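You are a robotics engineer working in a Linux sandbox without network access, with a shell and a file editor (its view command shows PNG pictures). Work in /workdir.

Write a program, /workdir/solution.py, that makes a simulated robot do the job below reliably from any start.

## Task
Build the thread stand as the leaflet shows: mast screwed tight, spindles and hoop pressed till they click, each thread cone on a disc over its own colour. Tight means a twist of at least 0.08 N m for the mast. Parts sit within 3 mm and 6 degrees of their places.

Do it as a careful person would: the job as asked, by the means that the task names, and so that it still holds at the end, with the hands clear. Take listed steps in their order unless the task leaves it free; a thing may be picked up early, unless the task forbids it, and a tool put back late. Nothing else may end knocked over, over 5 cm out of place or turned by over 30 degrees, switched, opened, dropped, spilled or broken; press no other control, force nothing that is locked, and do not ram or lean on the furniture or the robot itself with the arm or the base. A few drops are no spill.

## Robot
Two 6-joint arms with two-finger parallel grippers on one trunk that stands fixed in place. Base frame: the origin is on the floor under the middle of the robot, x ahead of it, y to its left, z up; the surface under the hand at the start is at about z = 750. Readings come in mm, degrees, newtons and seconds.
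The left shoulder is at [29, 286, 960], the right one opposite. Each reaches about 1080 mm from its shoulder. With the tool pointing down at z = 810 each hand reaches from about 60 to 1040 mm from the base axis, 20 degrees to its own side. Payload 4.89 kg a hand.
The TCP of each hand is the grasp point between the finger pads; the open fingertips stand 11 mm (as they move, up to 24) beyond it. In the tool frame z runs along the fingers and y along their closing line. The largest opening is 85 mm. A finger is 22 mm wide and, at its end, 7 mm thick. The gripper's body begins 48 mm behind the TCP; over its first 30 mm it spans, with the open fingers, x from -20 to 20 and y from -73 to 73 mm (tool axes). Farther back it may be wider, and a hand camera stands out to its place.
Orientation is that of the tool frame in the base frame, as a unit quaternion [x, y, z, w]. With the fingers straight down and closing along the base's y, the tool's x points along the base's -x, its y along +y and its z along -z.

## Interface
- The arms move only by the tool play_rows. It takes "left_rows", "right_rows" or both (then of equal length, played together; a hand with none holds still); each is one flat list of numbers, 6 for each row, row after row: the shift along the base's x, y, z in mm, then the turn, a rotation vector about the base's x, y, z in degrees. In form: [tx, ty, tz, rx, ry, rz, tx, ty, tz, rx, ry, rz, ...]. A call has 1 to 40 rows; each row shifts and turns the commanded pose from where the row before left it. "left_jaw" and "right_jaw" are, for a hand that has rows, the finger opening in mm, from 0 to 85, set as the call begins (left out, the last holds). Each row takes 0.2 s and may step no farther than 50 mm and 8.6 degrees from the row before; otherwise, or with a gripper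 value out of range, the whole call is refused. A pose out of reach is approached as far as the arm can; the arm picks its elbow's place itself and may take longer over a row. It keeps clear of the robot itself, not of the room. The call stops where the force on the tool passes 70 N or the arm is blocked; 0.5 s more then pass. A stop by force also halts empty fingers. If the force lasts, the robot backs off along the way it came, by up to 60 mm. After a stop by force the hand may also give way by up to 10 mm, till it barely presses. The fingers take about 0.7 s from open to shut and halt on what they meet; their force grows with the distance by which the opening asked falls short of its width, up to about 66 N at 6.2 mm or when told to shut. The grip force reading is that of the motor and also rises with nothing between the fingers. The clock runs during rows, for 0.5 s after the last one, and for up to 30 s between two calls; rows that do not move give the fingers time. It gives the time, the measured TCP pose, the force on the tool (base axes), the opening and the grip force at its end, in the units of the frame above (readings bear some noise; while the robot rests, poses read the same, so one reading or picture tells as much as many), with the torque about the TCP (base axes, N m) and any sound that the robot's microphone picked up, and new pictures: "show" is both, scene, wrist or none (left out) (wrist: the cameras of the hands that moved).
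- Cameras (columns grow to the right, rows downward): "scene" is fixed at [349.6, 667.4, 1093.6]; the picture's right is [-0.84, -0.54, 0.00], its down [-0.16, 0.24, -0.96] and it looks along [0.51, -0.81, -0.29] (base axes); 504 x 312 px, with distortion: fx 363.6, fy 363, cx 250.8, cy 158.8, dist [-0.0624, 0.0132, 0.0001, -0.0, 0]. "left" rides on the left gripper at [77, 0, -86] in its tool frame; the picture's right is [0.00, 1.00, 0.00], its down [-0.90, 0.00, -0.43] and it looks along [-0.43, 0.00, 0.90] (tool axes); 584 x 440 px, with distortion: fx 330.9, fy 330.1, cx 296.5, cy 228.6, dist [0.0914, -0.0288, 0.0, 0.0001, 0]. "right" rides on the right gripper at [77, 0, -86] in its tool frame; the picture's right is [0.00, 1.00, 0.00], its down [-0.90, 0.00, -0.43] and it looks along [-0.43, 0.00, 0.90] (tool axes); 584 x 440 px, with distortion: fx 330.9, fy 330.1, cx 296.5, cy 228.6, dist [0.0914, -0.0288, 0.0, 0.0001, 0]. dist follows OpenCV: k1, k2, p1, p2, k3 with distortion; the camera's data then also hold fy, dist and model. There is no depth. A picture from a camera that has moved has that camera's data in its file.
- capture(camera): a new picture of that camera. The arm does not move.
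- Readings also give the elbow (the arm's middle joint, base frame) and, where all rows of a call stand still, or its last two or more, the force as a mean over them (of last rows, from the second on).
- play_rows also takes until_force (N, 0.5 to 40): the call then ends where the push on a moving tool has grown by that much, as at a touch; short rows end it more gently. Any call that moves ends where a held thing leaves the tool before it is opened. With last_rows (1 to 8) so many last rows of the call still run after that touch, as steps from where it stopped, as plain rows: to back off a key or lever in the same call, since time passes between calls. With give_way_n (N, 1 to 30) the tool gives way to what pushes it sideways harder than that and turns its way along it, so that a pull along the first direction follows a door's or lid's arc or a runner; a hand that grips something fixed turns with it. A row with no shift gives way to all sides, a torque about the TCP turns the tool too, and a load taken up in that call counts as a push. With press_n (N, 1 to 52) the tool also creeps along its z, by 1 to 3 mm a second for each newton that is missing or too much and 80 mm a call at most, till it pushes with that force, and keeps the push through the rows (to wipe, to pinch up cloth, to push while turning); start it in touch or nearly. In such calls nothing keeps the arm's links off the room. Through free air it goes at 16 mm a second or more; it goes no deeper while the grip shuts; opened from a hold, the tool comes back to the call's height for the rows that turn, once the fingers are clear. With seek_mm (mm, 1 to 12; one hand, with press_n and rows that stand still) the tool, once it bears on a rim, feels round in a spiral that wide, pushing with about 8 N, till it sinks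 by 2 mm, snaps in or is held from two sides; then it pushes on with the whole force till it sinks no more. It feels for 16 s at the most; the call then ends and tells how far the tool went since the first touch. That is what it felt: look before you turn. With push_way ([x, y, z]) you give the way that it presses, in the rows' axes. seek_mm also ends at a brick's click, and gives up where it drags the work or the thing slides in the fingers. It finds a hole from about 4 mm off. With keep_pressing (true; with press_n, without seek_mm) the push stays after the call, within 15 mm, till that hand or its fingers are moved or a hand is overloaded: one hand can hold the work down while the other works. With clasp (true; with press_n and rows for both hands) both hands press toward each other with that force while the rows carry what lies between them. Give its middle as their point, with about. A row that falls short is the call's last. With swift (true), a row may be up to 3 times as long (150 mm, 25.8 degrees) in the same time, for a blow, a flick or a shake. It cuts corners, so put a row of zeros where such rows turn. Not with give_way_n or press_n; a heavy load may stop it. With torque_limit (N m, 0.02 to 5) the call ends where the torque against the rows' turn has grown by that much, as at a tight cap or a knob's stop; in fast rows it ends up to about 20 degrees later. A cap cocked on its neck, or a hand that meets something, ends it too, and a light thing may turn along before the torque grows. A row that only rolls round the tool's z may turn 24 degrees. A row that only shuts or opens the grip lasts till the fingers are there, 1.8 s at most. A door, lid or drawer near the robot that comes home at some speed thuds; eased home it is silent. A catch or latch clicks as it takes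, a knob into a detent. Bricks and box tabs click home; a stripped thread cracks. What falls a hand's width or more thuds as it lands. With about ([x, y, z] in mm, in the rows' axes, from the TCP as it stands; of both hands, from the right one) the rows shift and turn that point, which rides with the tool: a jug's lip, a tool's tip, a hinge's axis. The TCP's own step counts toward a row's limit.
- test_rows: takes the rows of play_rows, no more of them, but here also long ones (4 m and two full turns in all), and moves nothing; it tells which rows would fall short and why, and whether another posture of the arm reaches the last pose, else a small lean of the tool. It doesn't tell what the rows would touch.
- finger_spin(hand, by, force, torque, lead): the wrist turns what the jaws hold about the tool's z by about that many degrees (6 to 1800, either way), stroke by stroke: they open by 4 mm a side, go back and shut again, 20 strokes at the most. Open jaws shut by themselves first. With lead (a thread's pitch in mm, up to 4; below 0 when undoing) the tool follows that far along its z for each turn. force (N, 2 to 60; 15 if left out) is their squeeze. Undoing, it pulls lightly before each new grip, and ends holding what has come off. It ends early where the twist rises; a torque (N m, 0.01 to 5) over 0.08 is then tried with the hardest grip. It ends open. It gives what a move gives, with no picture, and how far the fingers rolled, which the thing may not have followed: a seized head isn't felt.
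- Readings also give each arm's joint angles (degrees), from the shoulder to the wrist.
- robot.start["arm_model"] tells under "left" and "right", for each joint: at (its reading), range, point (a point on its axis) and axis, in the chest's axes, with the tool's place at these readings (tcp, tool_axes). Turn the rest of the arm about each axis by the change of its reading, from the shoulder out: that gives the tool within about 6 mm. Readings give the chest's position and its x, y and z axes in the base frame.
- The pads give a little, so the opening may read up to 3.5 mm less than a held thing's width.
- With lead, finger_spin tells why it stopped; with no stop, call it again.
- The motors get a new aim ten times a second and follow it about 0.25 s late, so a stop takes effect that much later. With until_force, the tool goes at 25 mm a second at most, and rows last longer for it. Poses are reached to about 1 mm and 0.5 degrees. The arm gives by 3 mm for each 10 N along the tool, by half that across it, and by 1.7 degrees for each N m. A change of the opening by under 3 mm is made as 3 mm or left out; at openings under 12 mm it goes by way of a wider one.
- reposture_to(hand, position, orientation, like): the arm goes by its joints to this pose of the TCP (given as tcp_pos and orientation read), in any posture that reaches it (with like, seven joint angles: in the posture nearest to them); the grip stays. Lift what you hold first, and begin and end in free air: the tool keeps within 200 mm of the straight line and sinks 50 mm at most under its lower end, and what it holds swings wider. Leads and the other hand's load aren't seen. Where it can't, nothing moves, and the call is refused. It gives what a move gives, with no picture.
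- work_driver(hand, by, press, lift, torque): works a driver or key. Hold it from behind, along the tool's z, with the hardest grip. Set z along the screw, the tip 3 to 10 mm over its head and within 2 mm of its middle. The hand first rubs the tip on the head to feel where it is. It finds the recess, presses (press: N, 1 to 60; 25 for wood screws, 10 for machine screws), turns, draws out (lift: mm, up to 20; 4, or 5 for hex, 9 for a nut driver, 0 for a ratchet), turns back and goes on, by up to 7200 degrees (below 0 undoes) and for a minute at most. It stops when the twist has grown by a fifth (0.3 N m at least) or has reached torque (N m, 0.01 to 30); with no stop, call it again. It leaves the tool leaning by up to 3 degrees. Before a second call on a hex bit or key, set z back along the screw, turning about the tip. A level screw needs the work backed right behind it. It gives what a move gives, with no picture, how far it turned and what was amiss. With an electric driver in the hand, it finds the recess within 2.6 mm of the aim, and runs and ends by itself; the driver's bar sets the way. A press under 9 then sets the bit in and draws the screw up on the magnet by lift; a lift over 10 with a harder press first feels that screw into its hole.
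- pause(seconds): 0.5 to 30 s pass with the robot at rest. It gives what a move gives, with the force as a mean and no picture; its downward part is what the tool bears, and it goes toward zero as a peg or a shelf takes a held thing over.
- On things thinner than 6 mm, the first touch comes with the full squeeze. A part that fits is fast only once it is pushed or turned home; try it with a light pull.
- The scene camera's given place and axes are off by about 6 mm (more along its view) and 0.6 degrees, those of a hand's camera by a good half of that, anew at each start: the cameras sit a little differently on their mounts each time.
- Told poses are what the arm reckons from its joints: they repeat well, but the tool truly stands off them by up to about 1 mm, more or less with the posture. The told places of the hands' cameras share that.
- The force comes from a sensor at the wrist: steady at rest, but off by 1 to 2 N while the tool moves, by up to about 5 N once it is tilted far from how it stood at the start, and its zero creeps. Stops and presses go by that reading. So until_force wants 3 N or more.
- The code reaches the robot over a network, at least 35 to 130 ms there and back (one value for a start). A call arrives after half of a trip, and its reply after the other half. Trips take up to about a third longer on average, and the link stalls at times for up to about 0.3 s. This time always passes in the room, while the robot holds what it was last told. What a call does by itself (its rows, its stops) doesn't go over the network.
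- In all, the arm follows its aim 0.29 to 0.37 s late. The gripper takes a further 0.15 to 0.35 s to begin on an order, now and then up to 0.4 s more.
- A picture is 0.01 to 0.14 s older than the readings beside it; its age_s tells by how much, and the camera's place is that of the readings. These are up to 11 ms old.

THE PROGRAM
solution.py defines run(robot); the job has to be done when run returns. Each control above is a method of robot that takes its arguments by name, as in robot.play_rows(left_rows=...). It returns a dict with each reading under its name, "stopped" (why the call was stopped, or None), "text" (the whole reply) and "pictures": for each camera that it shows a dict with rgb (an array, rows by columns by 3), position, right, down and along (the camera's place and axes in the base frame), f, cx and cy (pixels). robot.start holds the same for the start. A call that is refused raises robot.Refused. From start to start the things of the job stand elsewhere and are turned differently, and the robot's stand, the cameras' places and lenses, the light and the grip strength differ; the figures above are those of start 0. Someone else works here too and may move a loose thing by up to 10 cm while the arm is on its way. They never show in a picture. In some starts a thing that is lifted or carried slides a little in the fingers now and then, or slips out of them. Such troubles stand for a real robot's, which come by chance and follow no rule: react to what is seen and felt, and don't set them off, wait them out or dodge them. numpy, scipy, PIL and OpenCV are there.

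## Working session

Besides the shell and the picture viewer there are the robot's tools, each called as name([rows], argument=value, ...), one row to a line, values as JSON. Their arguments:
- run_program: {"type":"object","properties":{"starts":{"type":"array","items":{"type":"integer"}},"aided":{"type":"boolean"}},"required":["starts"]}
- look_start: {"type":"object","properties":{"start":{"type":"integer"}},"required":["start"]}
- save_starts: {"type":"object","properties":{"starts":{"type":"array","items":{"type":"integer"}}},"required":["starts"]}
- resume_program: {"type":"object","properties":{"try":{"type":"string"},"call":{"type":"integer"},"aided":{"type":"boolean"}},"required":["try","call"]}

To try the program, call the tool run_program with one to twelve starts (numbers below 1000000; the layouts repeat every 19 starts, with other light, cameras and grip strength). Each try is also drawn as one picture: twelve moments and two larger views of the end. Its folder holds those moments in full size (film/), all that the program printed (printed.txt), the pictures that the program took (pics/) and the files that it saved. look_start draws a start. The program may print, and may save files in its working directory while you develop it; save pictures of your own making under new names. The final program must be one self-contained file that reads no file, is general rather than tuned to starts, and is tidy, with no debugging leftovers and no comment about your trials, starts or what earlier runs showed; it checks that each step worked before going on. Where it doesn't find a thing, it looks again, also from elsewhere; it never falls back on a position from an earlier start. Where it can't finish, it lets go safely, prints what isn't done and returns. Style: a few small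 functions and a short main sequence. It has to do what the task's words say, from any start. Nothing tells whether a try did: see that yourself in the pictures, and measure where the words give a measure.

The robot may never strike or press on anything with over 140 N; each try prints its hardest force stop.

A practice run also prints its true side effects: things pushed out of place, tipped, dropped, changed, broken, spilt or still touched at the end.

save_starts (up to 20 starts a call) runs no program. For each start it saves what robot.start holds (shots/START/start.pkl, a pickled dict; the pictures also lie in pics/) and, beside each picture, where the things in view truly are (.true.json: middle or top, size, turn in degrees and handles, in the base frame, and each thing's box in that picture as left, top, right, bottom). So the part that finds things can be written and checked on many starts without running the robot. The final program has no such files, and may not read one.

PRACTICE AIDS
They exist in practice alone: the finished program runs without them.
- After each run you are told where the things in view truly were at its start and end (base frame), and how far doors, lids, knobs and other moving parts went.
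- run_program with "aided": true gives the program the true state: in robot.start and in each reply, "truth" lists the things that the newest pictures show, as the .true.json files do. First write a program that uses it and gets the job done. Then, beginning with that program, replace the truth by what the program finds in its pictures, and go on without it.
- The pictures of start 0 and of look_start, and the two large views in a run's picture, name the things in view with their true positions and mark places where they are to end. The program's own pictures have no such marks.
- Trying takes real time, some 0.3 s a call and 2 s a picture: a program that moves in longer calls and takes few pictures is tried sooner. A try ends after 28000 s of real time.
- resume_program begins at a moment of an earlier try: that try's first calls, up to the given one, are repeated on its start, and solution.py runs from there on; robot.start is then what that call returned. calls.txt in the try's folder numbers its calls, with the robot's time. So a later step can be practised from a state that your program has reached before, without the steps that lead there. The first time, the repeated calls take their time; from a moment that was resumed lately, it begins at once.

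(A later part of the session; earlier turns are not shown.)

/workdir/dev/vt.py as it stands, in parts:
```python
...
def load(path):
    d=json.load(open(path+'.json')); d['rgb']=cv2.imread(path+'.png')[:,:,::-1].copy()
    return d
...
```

```bash
cd /workdir; ls; ls dev runs; cat dev/fit0.py; cat dev/arm0.py; cat dev/vt.py; cat dev/sheet.py; cat solution.py
```

```text
dev
pics
runs
shots
solution.py
start0
tmp
dev:
__pycache__
arm0.py
fit0.py
m1.py
m2.py
m3.py
m4.py
m5.py
sheet.py
vt.py

runs:
002_start1
003_start0
004_start0
005_start0
006_start0
007_start0
008_start0
009_start0
010_start20
010_start21
010_start23
010_start26
010_start32
010_start37
import numpy as np, cv2, json
from scipy.spatial.transform import Rotation as Rot
from scipy.optimize import least_squares
from scipy.ndimage import gaussian_filter1d
UP=np.array([0,0,1.])
def unit(v): return v/np.linalg.norm(v,axis=-1,keepdims=True)
class View:
    def __init__(s,d,fix=None):
        s.d=d; s.fix=np.zeros(6) if fix is None else fix
        s.img=cv2.GaussianBlur(d['rgb'].astype(np.float32),(0,0),0.7)
        s.set(s.fix)
    def set(s,fix):
        R=Rot.from_matrix([s.d['right'],s.d['down'],s.d['along']]).as_matrix()
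        s.p=np.array(s.d['position'])+fix[:3]@R; s.R=Rot.from_rotvec(fix[3:6],degrees=True).as_matrix()@R
    def proj(s,P):
        q=(P-s.p)@s.R.T; n=q[...,:2]/np.maximum(q[...,2:],1); r2=np.minimum((n*n).sum(-1,keepdims=True),2.5)
        k=s.d['dist']
        return n*(1+k[0]*r2+k[1]*r2*r2)*[s.d['f'],s.d['fy']]+[s.d['cx'],s.d['cy']]
    def sample(s,uv,img=None):
        uv=uv.astype(np.float32)
        return cv2.remap(s.img if img is None else img,uv[...,0],uv[...,1],cv2.INTER_CUBIC,borderMode=cv2.BORDER_REPLICATE)
def frame(a):
    u=unit(np.cross(a,[0.31,0.95,0.02])); return u,np.cross(a,u)
def ring(c,r,n=36,a=UP):
    u,v=frame(a); t=np.linspace(0,2*np.pi,n,endpoint=False)[:,None]
    return np.array(c)+r*(np.cos(t)*u+np.sin(t)*v), -np.sin(t)*u+np.cos(t)*v
def arc(view,c,r,near,n=16,a=UP,span=70):
    w=view.p-c; u=unit(w-(w@a)*a)*(1 if near else -1); v=np.cross(a,u); t=np.radians(np.linspace(-span,span,n))[:,None]
    return np.array(c)+r*(np.cos(t)*u+np.sin(t)*v), -np.sin(t)*u+np.cos(t)*v
def sides(view,c,z0,r0,z1,r1,n=10,a=UP):
    P=[];T=[]
    z=np.linspace(z0,z1,n)[:,None]; r=np.linspace(r0,r1,n)[:,None]
    w=view.p-c; h=w@a; w=w-h*a; D=np.linalg.norm(w); u=w/D; v=np.cross(a,u)
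    cs=np.clip((r0+(r1-r0)/(z1-z0)*(h-z0))/D,-1,1); sn=np.sqrt(1-cs*cs)
    for s in (1,-1):
        e=cs*u+s*sn*v
        P.append(c+z*a+r*e); T.append(np.tile(unit((z1-z0)*a+(r1-r0)*e),(n,1)))
    return np.vstack(P),np.vstack(T)
def join(l): return np.vstack([x[0] for x in l]),np.vstack([x[1] for x in l])
def search(view,P,T,reach):
    uv=view.proj(P); t=unit(view.proj(P+0.1*T)-uv); n=t[:,::-1]*[1,-1]
    s=np.arange(-reach-1,reach+1.01,0.5)
    prof=view.sample(uv[:,None]+s[None,:,None]*n[:,None])+view.sample((uv+t*1.2)[:,None]+s[None,:,None]*n[:,None])+view.sample((uv-t*1.2)[:,None]+s[None,:,None]*n[:,None])
    g=np.linalg.norm(prof[:,2:]-prof[:,:-2],axis=2)/3; s=s[1:-1]
    peak=(g[:,1:-1]>=g[:,2:])&(g[:,1:-1]>=g[:,:-2])
    k=np.argmax(g[:,1:-1]*peak*np.exp(-0.5*(s[1:-1]/reach)**2),1)+1; i=np.arange(len(k))
    a,b,c=g[i,k-1],g[i,k],g[i,k+1]
    off=s[k]+0.25*np.clip((a-c)/np.minimum(a-2*b+c,-1e-6),-1,1)
    inside=(uv>3).all(1)&(uv<np.array(view.img.shape[1::-1])-4).all(1)
    w=inside*peak[i,k-1]*np.clip((b-1.5)/5,0,1)
    return uv+off[:,None]*n,n,w
def fit(model,x,views,sigma,reaches=(8,5,3,2,1.5)):
    x0=x=np.array(x,float)
    for reach in reaches:
        obs=[search(v,*model(x,v),reach) for v in views]
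        def res(x):
            out=[]
            for v,(uv,n,w) in zip(views,obs):
                P=model(x,v)[0]; out.append(((v.proj(P)-uv)*n).sum(1)*w)
            return np.concatenate(out+[(x-x0)/sigma*0.3])
        r=least_squares(res,x,loss='cauchy',f_scale=reach/4,max_nfev=12); x=r.x
    w=np.concatenate([o[2] for o in obs]); e=r.fun[:len(w)][w>0.5]
    return x,np.median(np.abs(e)),np.mean(np.abs(e)<0.7)
def draw(v,P,sc=3,box=None,gain=1.4):
    im=cv2.resize(cv2.convertScaleAbs(v.d['rgb'],alpha=gain),None,fx=sc,fy=sc,interpolation=cv2.INTER_CUBIC)
    uv=(v.proj(P)+0.5)*sc-0.5
    for p in uv: cv2.circle(im,(int(round(p[0]*8)),int(round(p[1]*8))),8,(0,255,255),-1,cv2.LINE_AA,3)
    if box:
        lo=np.maximum(uv.min(0)-box,0).astype(int); hi=(uv.max(0)+box).astype(int); im=im[lo[1]:hi[1],lo[0]:hi[0]]
    return im
def tile(ims,cols=None):
    cols=cols or len(ims); h=max(i.shape[0] for i in ims); w=max(i.shape[1] for i in ims)
    ims=[cv2.copyMakeBorder(i,0,h-i.shape[0],0,w-i.shape[1],0) for i in ims]
    while len(ims)%cols: ims.append(np.zeros_like(ims[0]))
    return np.vstack([np.hstack(ims[i:i+cols]) for i in range(0,len(ims),cols)])
import numpy as np, time
from scipy.spatial.transform import Rotation as Rot
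from fit0 import *
np.set_printoptions(precision=2,suppress=True,linewidth=170)
DOWN = Rot.from_quat([0,1,0,0])
def E(ax,a): return Rot.from_euler(ax,a,degrees=True)
def ori(yaw,tilt=0): return E('z',yaw)*E('y',-tilt)*DOWN
KEEP=('stopped','sound','click','turn','felt','touch','roll','twist','seek','sank','short','left the')
_log=open('log.txt','w') if 'runs' in __import__('os').getcwd() else None
def say(*a): print(*a,file=_log,flush=True)
class Arm:
    def __init__(s,robot,h):
        s.robot=robot; s.h=h; s.r=robot.start; s.fix=np.zeros(6)
    @property
    def p(s): return np.array(s.r[s.h+'_tcp_pos'])
    @property
    def R(s): return Rot.from_quat(s.r[s.h+'_orientation'])
    def log(s,tag):
        r=s.r; h=s.h
        extra={k:v for k,v in r.items() if not k.startswith(('left_','right_','chest','left joints','right joints')) and k not in('text','pictures','truth','clock','arm_model') and v is not None}
        lines=[l for l in r['text'].split('\n') if not l.startswith(('left_','right_','chest','clock','left joints','right joints','truth','pictures'))]
        say('%s %s t=%.0f'%(tag,h[0],r['clock']),s.p,'F',r[h+'_ft_force'],'M',r[h+'_moment'],'w',r[h+'_grip_width'],r[h+'_finger_force'],[l[:110] for l in lines] or '')
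    def rows(s,rows,jaw=None,tag='',**kw):
        if jaw is not None: kw[s.h+'_jaw']=jaw
        s.r=s.robot.play_rows(**{s.h+'_rows':[float(x) for x in np.ravel(rows)]},**kw); s.log(tag); return s.r
    def go(s,p,R=None,step=45,still=3,tag='go',**kw):
        d=np.array(p)-s.p; w=np.zeros(3) if R is None else (R*s.R.inv()).as_rotvec(degrees=True)
        n=int(max(1,np.ceil(np.linalg.norm(d)/step),np.ceil(np.linalg.norm(w)/8)))
        return s.rows([np.r_[d,w]/n]*n+[np.zeros(6)]*still,tag=tag+str(np.round(p,1)),**kw)
    def by(s,d,**kw): return s.go(s.p+d,**kw)
    def jaw(s,w,n=6): return s.rows(np.zeros((n,6)),jaw=w,tag='jaw')
    def snap(s): return View(s.robot.capture(camera=s.h)['pictures'][s.h],s.fix)
    def look(s,target,dist,pitch=25.5,yaw=0,**kw):
        R=ori(yaw,pitch-25.5); p=np.array(target)-dist*R.apply([-0.43,0,0.903])-R.apply([77,0,-86])
        s.go(p,R,**kw); return s.snap()
def basem(x,v):
    c=x[:3]; l=[]
    for k in range(6):
        a=np.radians(x[3]+60*k); e=np.array([np.cos(a),np.sin(a),0]); s=c+64*e
        l+= [ring(c+69*e,26,40),ring(s+UP*13,10,16)]
    return join(l)
def fitbase(x,vs):
    x,e,q=fit(basem,x,vs,np.array([5,5,3,3.]),(8,5,3,2,1.5)); say('base',x,e,q); return x
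def socket(x,k):
    a=np.radians(x[3]+60*k); return x[:3]+64*np.array([np.cos(a),np.sin(a),0])+13*UP
import numpy as np, cv2, json
def load(path):
    d=json.load(open(path+'.json')); d['rgb']=cv2.imread(path+'.png')[:,:,::-1].copy()
    return d
class C:
    def __init__(s,d):
        s.p=np.array(d['position'],float); s.R=np.array([d['right'],d['down'],d['along']],float)
        s.K=np.array([[d['f'],0,d['cx']],[0,d['fy'],d['cy']],[0,0,1]]); s.dist=np.array(d['dist'],float); s.rgb=d['rgb']
    def proj(s,P):
        q=(np.atleast_2d(P)-s.p)@s.R.T
        return cv2.projectPoints(q,np.zeros(3),np.zeros(3),s.K,s.dist)[0][:,0]
    def ray(s,uv):
        n=cv2.undistortPoints(np.array(uv,float).reshape(-1,1,2),s.K,s.dist)[:,0]
        r=np.c_[n,np.ones(len(n))]@s.R
        return r/np.linalg.norm(r,axis=1,keepdims=True)
    def onz(s,uv,z):
        r=s.ray(uv); return s.p+r*((z-s.p[2])/r[:,2])[:,None]
    def onx(s,uv,x):
        r=s.ray(uv); return s.p+r*((x-s.p[0])/r[:,0])[:,None]
    def plane(s,o,a,b,w,h,sc):
        """orthographic resample: origin o, right a, up b"""
        X,Y=np.meshgrid(np.arange(w*sc)/sc,h-np.arange(h*sc)/sc)
        P=np.array(o)+X.reshape(-1,1)*np.array(a)+Y.reshape(-1,1)*np.array(b)
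        uv=s.proj(P).reshape(X.shape+(2,)).astype(np.float32)
        return cv2.remap(s.rgb,uv[...,0],uv[...,1],cv2.INTER_CUBIC)
def save(n,rgb): cv2.imwrite(n,np.ascontiguousarray(rgb[:,:,::-1]))
def grid(im,sc,x0,y1,step=10,sx=1):
    im=im.copy(); h,w=im.shape[:2]
    for k in range(0,int(w/sc)+1,step):
        cv2.line(im,(int(k*sc),0),(int(k*sc),8),(255,255,0),1); cv2.putText(im,str(int(x0+sx*k)),(int(k*sc)+1,20),0,0.35,(255,255,0),1)
    for k in range(0,int(h/sc)+1,step):
        cv2.line(im,(0,int(k*sc)),(8,int(k*sc)),(255,255,0),1); cv2.putText(im,str(int(y1-k)),(10,int(k*sc)+4),0,0.35,(255,255,0),1)
    return im
import sys,glob,cv2,numpy as np,os
# sheet.py dir out cols scale names...
d,cols,sc=sys.argv[1],int(sys.argv[2]),float(sys.argv[3])
fs=sorted(glob.glob(d+'/*.png'))
sel=sys.argv[4:]
if sel and ':' in sel[0]: a,b=sel[0].split(':'); fs=fs[int(a or 0):int(b) if b else None]
elif sel: fs=[f for f in fs if any(os.path.basename(f).startswith(s) for s in sel)]
ims=[]
for f in fs:
    im=cv2.imread(f); im=(255*(im/255.)**0.75).astype(np.uint8)
    im=cv2.resize(im,None,fx=sc,fy=sc,interpolation=cv2.INTER_CUBIC if sc>1 else cv2.INTER_AREA)
    cv2.putText(im,os.path.basename(f)[:-4],(4,14),0,0.45,(0,255,255),1); ims.append(im)
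h=max(i.shape[0] for i in ims); w=max(i.shape[1] for i in ims)
ims=[cv2.copyMakeBorder(i,0,h-i.shape[0],0,w-i.shape[1],0) for i in ims]
while len(ims)%cols: ims.append(np.zeros_like(ims[0]))
cv2.imwrite('/workdir/tmp/a.png',np.vstack([np.hstack(ims[i:i+cols]) for i in range(0,len(ims),cols)]))
import sys; sys.path.insert(0,'/workdir/dev')
from arm0 import *
import json
def run(robot):
    t0=time.time()
    T=robot.start['truth']; A=Arm(robot,'right'); L=Arm(robot,'left')
    def truth(arm,tag):
        r=robot.capture(camera=arm.h); json.dump(r.get('truth',[]),open('truth_%s.json'%tag,'w')); return r.get('truth',[])
    b=np.array([t['centre'] for t in T if 'base' in t['name']][0])
    sp=np.mean([t['centre'] for t in T if t['name']=='spindle'],0)
    cs=np.median([t['centre'] for t in T if 'cone' in t['name']],0)
    L.go([520,420,1080],ori(0),still=0); A.r=L.r
    def look(arm,tag,target,dist,pitch,yaw):
        R=ori(yaw,pitch-25.5); p=np.array(target)-dist*R.apply([-0.43,0,0.903])-R.apply([77,0,-86])
        arm.go(p,R,still=2); return truth(arm,tag)
    look(A,'r1',[sp[0]-20,sp[1]+60,760],400,15,0)
    look(A,'r2',b,330,35,70)
    look(A,'r3',b,330,35,-60)
    look(A,'r4',[sp[0]-110,sp[1],760],280,20,0)
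    A.go([520,-420,1080],ori(0),still=0); L.r=A.r
    look(L,'l1',[cs[0]+20,cs[1]-20,760],400,15,0)
    look(L,'l2',[cs[0]+60,cs[1],770],330,35,-50)
    T=look(L,'l3',[cs[0]+60,cs[1],770],330,35,40)
    say([(t['name'],t['centre'],t['tilt']) for t in T if t['tilt']])
    names=[t for t in T if not t['tilt'] and 'cone' in t['name'] and np.hypot(t['centre'][0]-60,t['centre'][1]-420)<860 and t['centre'][1]<cs[1]+40]
    names=[t for t in names if 'disc' in t['name']][:3]+[t for t in names if 'thread' in t['name']][:3]
    L.go([cs[0],cs[1],930],ori(0),still=0,jaw=54)
    for i,t in enumerate(names):
        c=np.array(t['centre']); h=18.5 if 'disc' in t['name'] else 20
        L.go([c[0],c[1],880],ori(0),still=2); L.go(c+[0,0,h],ori(0),step=30,still=2); L.jaw(0,2); p0=L.p
        L.by([0,0,130],still=0); L.go([620,cs[1]-100,930],ori(50),still=0); L.go(p0+[0,0,110],ori(0),still=2)
        T2=truth(L,'c%d'%i)
        same=[u for u in T2 if u['name']==t['name']]
        u=min(same,key=lambda u:np.linalg.norm(np.array(u['centre'])-(L.p-p0+c)))
        say('RESULT',t['name'],np.array(u['centre'])-(L.p-p0+c),u['tilt'],L.r['left_grip_width'],L.r['left_finger_force'])
        L.go(p0+[0,0,12],still=0); L.go(p0-[0,0,1],step=4,until_force=5,still=0); L.jaw(54,2); L.by([0,0,100],still=0)
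    say('time',time.time()-t0,L.r['clock'])
```

```bash
cd /workdir; ls runs/010_start21/pics; python3 dev/sheet.py runs/010_start21/pics 3 1 0:9; cp tmp/a.png tmp/a21.png; python3 dev/sheet.py runs/010_start26/pics 3 1 0:9; cp tmp/a.png tmp/a26.png
```

```text
000_left.json
000_left.png
000_right.json
000_right.png
000_scene.json
000_scene.png
003_right.json
003_right.png
006_right.json
006_right.png
008_right.json
008_right.png
011_right.json
011_right.png
014_left.json
014_left.png
017_left.json
017_left.png
019_left.json
019_left.png
030_left.json
030_left.png
044_left.json
044_left.png
058_left.json
058_left.png
072_left.json
072_left.png
086_left.json
086_left.png
099_left.json
099_left.png
```

View /workdir/tmp/a21.png

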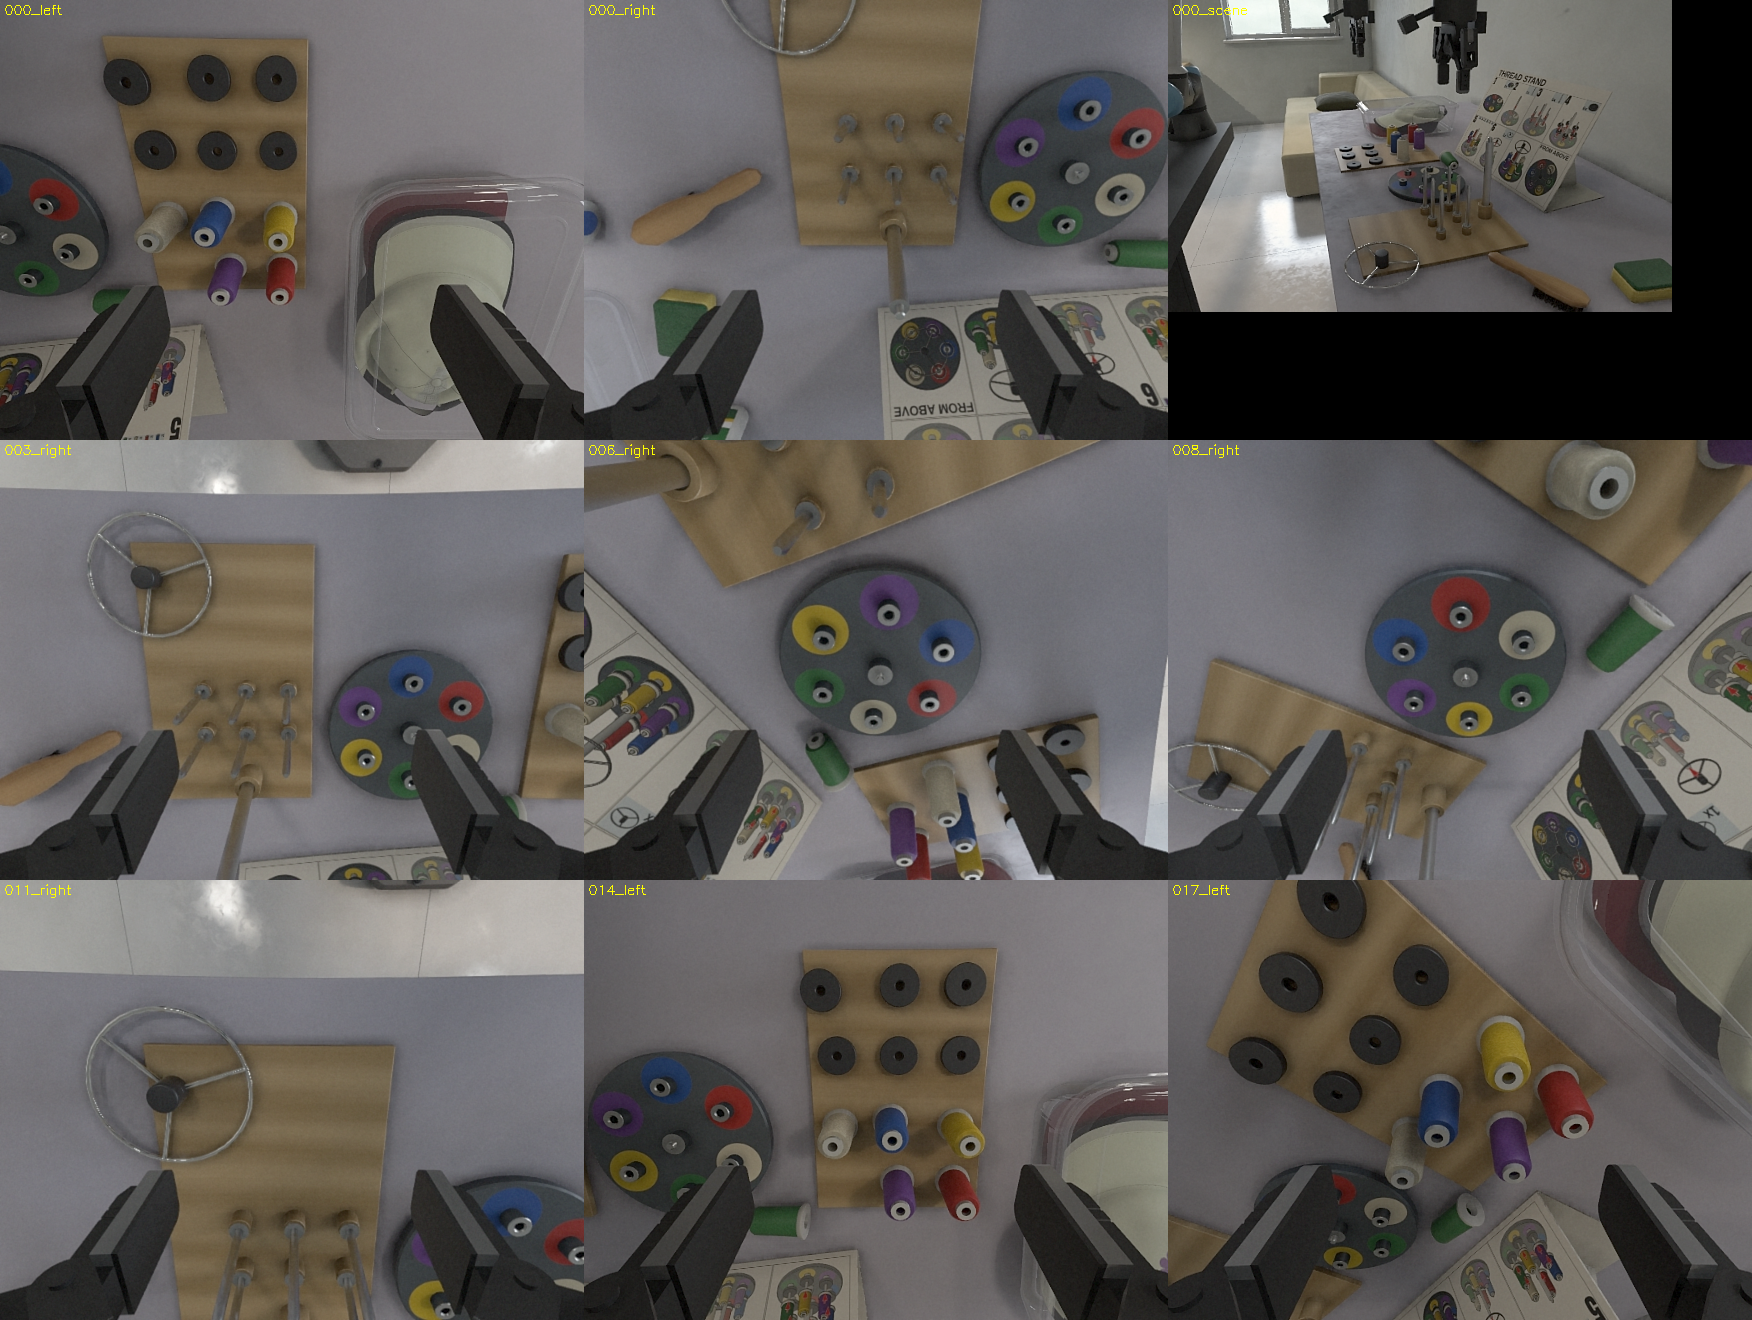

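View /workdir/tmp/a26.png

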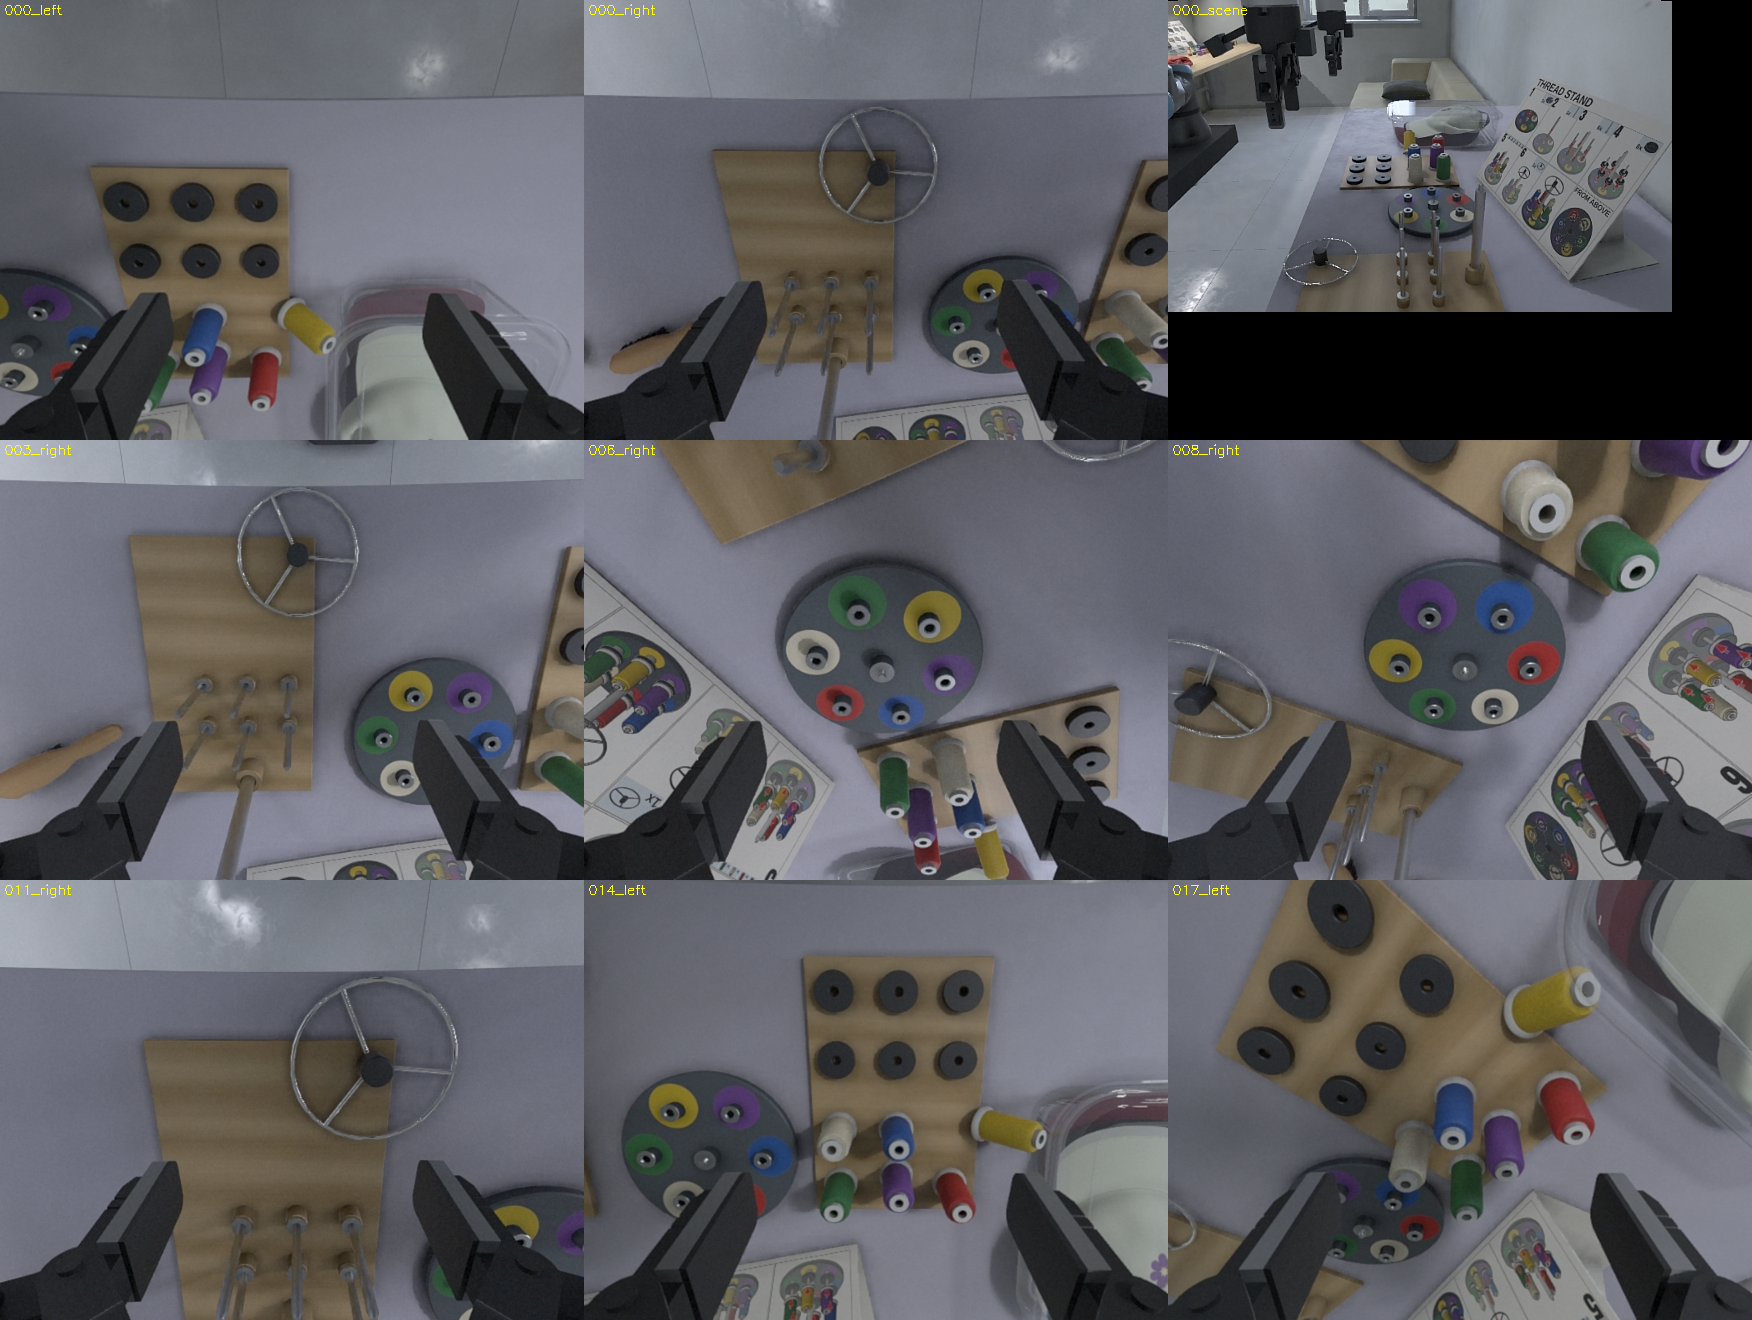

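```bash
cd /workdir; cat runs/010_start23/log.txt | cut -c1-200 | sed -n 1,60p; python3 - <<'E'
import json
for s in (21,26):
    T=json.load(open('/workdir/runs/010_start%d/truth_l3.json'%s))
    for t in T: print(s,t)
E
```

```text
go[ 520  420 1080] l t=2 [ 519.8  420.1 1079.8] F [-0.1, 0.4, 0.5] M [-0.06, -0.02, -0.02] w 85.0 0.0 
go[ 651.7  -90.  1047.9] r t=3 [ 651.5  -90.5 1047.6] F [-0.1, 0.9, -0.6] M [-0.12, 0.0, 0.01] w 85.0 0.0 
go[719.1 -30.  966.4] r t=6 [720.1 -30.6 966.5] F [0.9, 1.1, -0.1] M [-0.16, 0.13, 0.03] w 85.0 0.1 
go[703.5 148.7 966.4] r t=11 [702.4 148.1 966.3] F [-0.2, 0.1, -0.4] M [-0.01, -0.03, 0.0] w 85.0 0.1 
go[ 577.8 -150.   930.2] r t=14 [ 577.2 -150.2  930.8] F [0.1, 0.7, 0.2] M [-0.1, 0.02, 0.0] w 85.0 0.1 
go[ 520 -420 1080] r t=16 [ 520.  -419.6 1079.7] F [-0.4, 1.0, -0.4] M [-0.16, -0.04, 0.0] w 85.0 0.1 
go[ 690.2  280.  1047.9] l t=18 [ 690.3  279.4 1047.6] F [0.9, 0.4, 0.5] M [-0.07, 0.13, 0.0] w 85.0 0.0 
go[709.9 375.8 968.4] l t=21 [710.1 376.5 968.5] F [-0.5, -0.3, 1.2] M [0.07, -0.07, 0.0] w 85.0 0.1 
go[697.7 236.4 968.4] l t=25 [698.6 235.9 968.6] F [-0.5, 0.1, 0.4] M [-0.03, -0.02, -0.02] w 85.0 0.0 
[('cone disc', [605.0, 411.0, 760.0], 15)]
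go[713.5 300.  930. ] l t=27 [712.9 300.6 930.2] F [0.2, 0.4, -0.2] M [-0.05, 0.03, 0.01] w 54.2 0.1 
go[600. 300. 880.] l t=29 [599.9 299.3 880.5] F [0.1, 0.2, 0.3] M [-0.02, 0.01, -0.01] w 54.2 0.0 
go[600.  300.  781.5] l t=30 [600.2 300.4 780.9] F [-0.8, 0.5, 0.6] M [-0.07, -0.1, 0.0] w 54.2 0.0 
jaw l t=33 [600.2 300.5 781.1] F [0.1, 0.1, -0.1] M [-0.02, 0.02, 0.0] w 42.1 34.3 
go[600.2 300.5 911.1] l t=34 [599.5 300.1 911.2] F [-0.1, -0.3, 0.0] M [0.03, -0.01, -0.03] w 42.1 34.9 
go[620. 200. 930.] l t=36 [620.5 200.6 930.1] F [0.7, 0.2, 0.3] M [-0.03, 0.1, -0.03] w 42.1 34.1 
go[600.2 300.5 891.1] l t=39 [600.  300.9 890.9] F [-0.3, -0.6, 0.4] M [0.07, -0.06, -0.01] w 42.1 35.1 
RESULT cone disc [0.2 0.6 0.2] 1 42.1 35.1
go[600.2 300.5 793.1] l t=40 [600.7 300.7 793. ] F [-0.9, 0.4, 0.8] M [-0.07, -0.14, 0.03] w 42.1 34.5 
go[600.2 300.5 780.1] l t=42 [599.9 300.4 781.3] F [0.0, -0.3, 2.0] M [0.02, -0.04, 0.01] w 42.1 35.1 
jaw l t=44 [599.7 300.2 780.2] F [-0.1, -0.1, 0.3] M [0.0, -0.01, 0.02] w 53.8 0.2 
go[599.7 300.2 880.2] l t=45 [599.7 300.5 880. ] F [-0.3, -0.1, -0.4] M [0.01, -0.03, -0.02] w 53.8 0.0 
go[600. 232. 880.] l t=46 [600.3 231.5 880. ] F [0.1, 1.1, 0.2] M [-0.16, 0.03, 0.0] w 53.8 0.0 
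go[600.  232.  781.5] l t=48 [599.4 232.  781.6] F [0.0, 0.2, 1.1] M [-0.03, 0.0, 0.01] w 53.8 0.0 
jaw l t=51 [599.4 232.  781.8] F [0.1, 0.1, 1.0] M [-0.02, 0.01, 0.0] w 42.1 34.4 
go[599.4 232.  911.8] l t=52 [599.7 232.5 911.4] F [0.6, 1.0, -0.8] M [-0.15, 0.09, -0.02] w 42.1 34.4 
go[620. 200. 930.] l t=54 [620.6 200.5 930.5] F [-0.7, 0.1, 0.2] M [-0.03, -0.08, -0.03] w 42.1 34.5 
go[599.4 232.  891.8] l t=57 [599.1 231.4 892.1] F [0.4, -0.2, 0.7] M [0.03, 0.05, 0.0] w 42.1 35.2 
RESULT cone disc [ 0.3 -0.4 -0.3] 0 42.1 35.2
go[599.4 232.  793.8] l t=58 [599.8 232.2 793.3] F [0.1, 0.4, 0.3] M [-0.06, 0.02, -0.01] w 42.1 34.6 
go[599.4 232.  780.8] l t=60 [599.8 232.2 782. ] F [0.4, 0.1, 0.4] M [0.01, 0.03, -0.01] w 42.1 34.2 
jaw l t=62 [599.8 232.2 781. ] F [0.5, -0.1, 0.2] M [0.02, 0.08, -0.02] w 53.8 0.0 
go[599.8 232.2 881. ] l t=63 [598.4 231.9 881.2] F [0.3, 0.1, -0.4] M [-0.01, 0.06, -0.02] w 53.8 0.0 
go[672. 300. 880.] l t=65 [672.5 300.7 879.7] F [-0.2, -0.1, -0.3] M [0.0, -0.03, -0.01] w 53.8 0.0 
go[672.  300.  781.5] l t=67 [672.3 299.7 780.8] F [0.4, 0.0, 0.6] M [-0.01, 0.06, 0.01] w 53.8 0.0 
jaw l t=68 [672.6 299.5 782. ] F [0.2, 0.0, 2.6] M [-0.12, 0.05, -0.01] w 0.0 27.8 
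go[672.6 299.5 912. ] l t=70 [671.5 299.4 910.7] F [0.4, -0.2, -0.5] M [0.02, 0.06, -0.01] w 0.0 28.1 
go[620. 200. 930.] l t=72 [620.6 200.3 930.9] F [0.0, -0.1, 0.6] M [0.0, 0.02, -0.02] w 0.0 28.0 
go[672.6 299.5 892. ] l t=75 [672.3 299.6 891.7] F [-0.4, -0.9, 0.5] M [0.12, -0.06, -0.01] w 0.0 28.3 
RESULT cone disc [  -1.7   49.9 -109.7] 0 0.0 28.3
go[672.6 299.5 794. ] l t=76 [672.8 299.5 794.4] F [-0.4, -0.1, -0.3] M [0.0, -0.06, 0.02] w 0.0 28.3 
go[672.6 299.5 781. ] l t=78 [672.6 299.6 781.8] F [-0.7, 0.1, 2.8] M [0.01, -0.02, 0.02] w 0.0 27.9 
jaw l t=79 [672.6 299.  780.9] F [0.5, 0.6, 0.4] M [-0.1, 0.07, -0.01] w 53.4 0.1 
go[672.6 299.  880.9] l t=81 [672.6 299.2 880.4] F [-0.3, -0.7, -0.1] M [0.08, -0.05, -0.03] w 53.4 0.0 
go[827. 300. 880.] l t=83 [826.8 300.6 879.9] F [-0.4, -0.1, -0.3] M [0.0, -0.06, -0.01] w 53.4 0.1 
go[827. 300. 812.] l t=84 [827.6 299.5 812.2] F [-0.1, 0.0, 0.5] M [0.0, 0.0, 0.0] w 53.4 0.1 
jaw l t=87 [827.6 299.6 812.4] F [-0.2, 0.1, 0.5] M [0.0, -0.03, -0.01] w 34.7 34.2 
go[827.6 299.6 942.4] l t=88 [827.5 299.6 942.8] F [-0.1, 0.0, 0.5] M [0.0, -0.01, -0.03] w 34.7 34.7 
go[620. 200. 930.] l t=91 [620.  201.  929.5] F [0.2, -0.1, -0.3] M [0.01, 0.04, 0.0] w 34.7 33.9 
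go[827.6 299.6 922.4] l t=93 [827.7 299.  922.3] F [0.1, 0.7, 0.1] M [-0.11, 0.02, -0.01] w 34.7 34.5 
RESULT purple thread cone [1.9 0.6 1.1] 0 34.7 34.5
go[827.6 299.6 824.4] l t=95 [828.1 299.3 825.4] F [-0.2, -0.2, 0.3] M [0.02, -0.02, 0.0] w 34.7 34.1 
go[827.6 299.6 811.4] l t=96 [827.7 299.9 812.3] F [-0.9, 0.2, 4.0] M [-0.07, 0.0, -0.01] w 34.7 35.0 
jaw l t=98 [827.7 300.  810.8] F [-0.2, 0.6, 0.9] M [-0.09, -0.02, 0.0] w 54.2 0.0 
go[827.7 300.  910.8] l t=99 [827.7 299.9 910.8] F [0.2, -0.2, 0.2] M [0.01, 0.03, -0.02] w 55.0 0.1 
go[827. 232. 880.] l t=101 [826.5 231.5 880. ] F [0.1, 0.1, 0.5] M [-0.02, 0.03, -0.01] w 54.2 0.0 
go[827. 232. 812.] l t=102 [827.4 232.7 811.8] F [0.1, -0.6, 0.6] M [0.07, 0.02, 0.01] w 54.2 0.0 
jaw l t=104 [827.4 232.7 812. ] F [0.2, -0.5, 1.0] M [0.09, 0.03, 0.0] w 34.7 34.7 
go[827.4 232.7 942. ] l t=106 [827.6 232.6 942. ] F [-0.1, 0.5, 0.1] M [-0.09, -0.01, -0.02] w 34.7 35.4 
go[620. 200. 930.] l t=108 [619.3 200.3 930. ] F [0.1, -0.2, 0.2] M [0.02, 0.04, 0.0] w 34.7 34.9 
21 {'name': 'thread stand base', 'centre': [719.0, -100.0, 768.0], 'size': [200.0, 200.0, 36.0], 'yaw': 3.0, 'tilt': 0, 'foot_top_z': [750.0, 786.0]}
21 {'name': 'cone disc', 'centre': [550.0, 218.0, 763.0], 'size': [42.0, 42.0, 10.0], 'yaw': -90.0, 'tilt': 0, 'foot_top_z': [758.0, 768.0]}
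21 {'name': 'purple thread cone', 'centre': [777.0, 150.0, 792.0], 'size': [42.0, 40.0, 69.0], 'yaw': -90.0, 'tilt': 0, 'foot_top_z': [758.0, 827.0]}
21 {'name': 'cone disc', 'centre': [550.0, 150.0, 763.0], 'size': [42.0, 42.0, 10.0], 'yaw': -90.0, 'tilt': 0, 'foot_top_z': [758.0, 768.0]}
21 {'name': 'yellow thread cone', 'centre': [705.0, 218.0, 792.0], 'size': [42.0, 40.0, 69.0], 'yaw': -90.0, 'tilt': 0, 'foot_top_z': [758.0, 827.0]}
21 {'name': 'cone disc', 'centre': [555.0, 68.0, 763.0], 'size': [42.0, 42.0, 10.0], 'yaw': 12.0, 'tilt': 0, 'foot_top_z': [758.0, 768.0]}
21 {'name': 'green thread cone', 'centre': [825.0, 3.0, 768.0], 'size': [42.0, 40.0, 69.0], 'yaw': 9.0, 'tilt': 93, 'foot_top_z': [740.0, 796.0]}
21 {'name': 'cone disc', 'centre': [622.0, 218.0, 763.0], 'size': [42.0, 42.0, 10.0], 'yaw': -90.0, 'tilt': 0, 'foot_top_z': [758.0, 768.0]}
21 {'name': 'cream thread cone', 'centre': [705.0, 82.0, 792.0], 'size': [42.0, 40.0, 69.0], 'yaw': -90.0, 'tilt': 0, 'foot_top_z': [758.0, 827.0]}
21 {'name': 'cone disc', 'centre': [622.0, 150.0, 763.0], 'size': [42.0, 42.0, 10.0], 'yaw': -90.0, 'tilt': 0, 'foot_top_z': [758.0, 768.0]}
21 {'name': 'red thread cone', 'centre': [777.0, 218.0, 792.0], 'size': [42.0, 40.0, 69.0], 'yaw': -90.0, 'tilt': 0, 'foot_top_z': [758.0, 827.0]}
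21 {'name': 'cone disc', 'centre': [622.0, 82.0, 763.0], 'size': [42.0, 42.0, 10.0], 'yaw': -90.0, 'tilt': 0, 'foot_top_z': [758.0, 768.0]}
21 {'name': 'blue thread cone', 'centre': [699.0, 141.0, 792.0], 'size': [42.0, 40.0, 69.0], 'yaw': 92.0, 'tilt': 0, 'foot_top_z': [758.0, 827.0]}
21 {'name': 'spindle', 'centre': [665.0, -250.0, 813.0], 'size': [18.0, 18.0, 102.0], 'yaw': -90.0, 'tilt': 0, 'foot_top_z': [762.0, 864.0]}
21 {'name': 'spindle', 'centre': [665.0, -300.0, 813.0], 'size': [18.0, 18.0, 102.0], 'yaw': -90.0, 'tilt': 0, 'foot_top_z': [762.0, 864.0]}
21 {'name': 'spindle', 'centre': [665.0, -350.0, 813.0], 'size': [18.0, 18.0, 102.0], 'yaw': -90.0, 'tilt': 0, 'foot_top_z': [762.0, 864.0]}
26 {'name': 'thread stand base', 'centre': [787.0, 30.0, 768.0], 'size': [200.0, 200.0, 36.0], 'yaw': -92.0, 'tilt': 0, 'foot_top_z': [750.0, 786.0]}
26 {'name': 'cone disc', 'centre': [600.0, 318.0, 763.0], 'size': [42.0, 42.0, 10.0], 'yaw': -90.0, 'tilt': 0, 'foot_top_z': [758.0, 768.0]}
26 {'name': 'purple thread cone', 'centre': [815.0, 251.0, 792.0], 'size': [42.0, 40.0, 69.0], 'yaw': -157.0, 'tilt': 0, 'foot_top_z': [758.0, 827.0]}
26 {'name': 'cone disc', 'centre': [600.0, 250.0, 763.0], 'size': [42.0, 42.0, 10.0], 'yaw': -90.0, 'tilt': 0, 'foot_top_z': [758.0, 768.0]}
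26 {'name': 'yellow thread cone', 'centre': [747.0, 374.0, 790.0], 'size': [42.0, 40.0, 69.0], 'yaw': 69.0, 'tilt': 38, 'foot_top_z': [746.0, 833.0]}
26 {'name': 'cone disc', 'centre': [600.0, 182.0, 763.0], 'size': [42.0, 42.0, 10.0], 'yaw': -90.0, 'tilt': 0, 'foot_top_z': [758.0, 768.0]}
26 {'name': 'green thread cone', 'centre': [827.0, 182.0, 792.0], 'size': [42.0, 40.0, 69.0], 'yaw': -90.0, 'tilt': 0, 'foot_top_z': [758.0, 827.0]}
26 {'name': 'cone disc', 'centre': [672.0, 318.0, 763.0], 'size': [42.0, 42.0, 10.0], 'yaw': -90.0, 'tilt': 0, 'foot_top_z': [758.0, 768.0]}
26 {'name': 'cream thread cone', 'centre': [755.0, 182.0, 792.0], 'size': [42.0, 40.0, 69.0], 'yaw': -90.0, 'tilt': 0, 'foot_top_z': [758.0, 827.0]}
26 {'name': 'cone disc', 'centre': [672.0, 250.0, 763.0], 'size': [42.0, 42.0, 10.0], 'yaw': -90.0, 'tilt': 0, 'foot_top_z': [758.0, 768.0]}
26 {'name': 'red thread cone', 'centre': [827.0, 318.0, 792.0], 'size': [42.0, 40.0, 69.0], 'yaw': -90.0, 'tilt': 0, 'foot_top_z': [758.0, 827.0]}
26 {'name': 'cone disc', 'centre': [672.0, 182.0, 763.0], 'size': [42.0, 42.0, 10.0], 'yaw': -90.0, 'tilt': 0, 'foot_top_z': [758.0, 768.0]}
26 {'name': 'blue thread cone', 'centre': [755.0, 250.0, 792.0], 'size': [42.0, 40.0, 69.0], 'yaw': -90.0, 'tilt': 0, 'foot_top_z': [758.0, 827.0]}
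26 {'name': 'spindle', 'centre': [715.0, -150.0, 813.0], 'size': [18.0, 18.0, 102.0], 'yaw': -90.0, 'tilt': 0, 'foot_top_z': [762.0, 864.0]}
26 {'name': 'spindle', 'centre': [715.0, -200.0, 813.0], 'size': [18.0, 18.0, 102.0], 'yaw': -90.0, 'tilt': 0, 'foot_top_z': [762.0, 864.0]}
26 {'name': 'spindle', 'centre': [715.0, -250.0, 813.0], 'size': [18.0, 18.0, 102.0], 'yaw': -90.0, 'tilt': 0, 'foot_top_z': [762.0, 864.0]}
```

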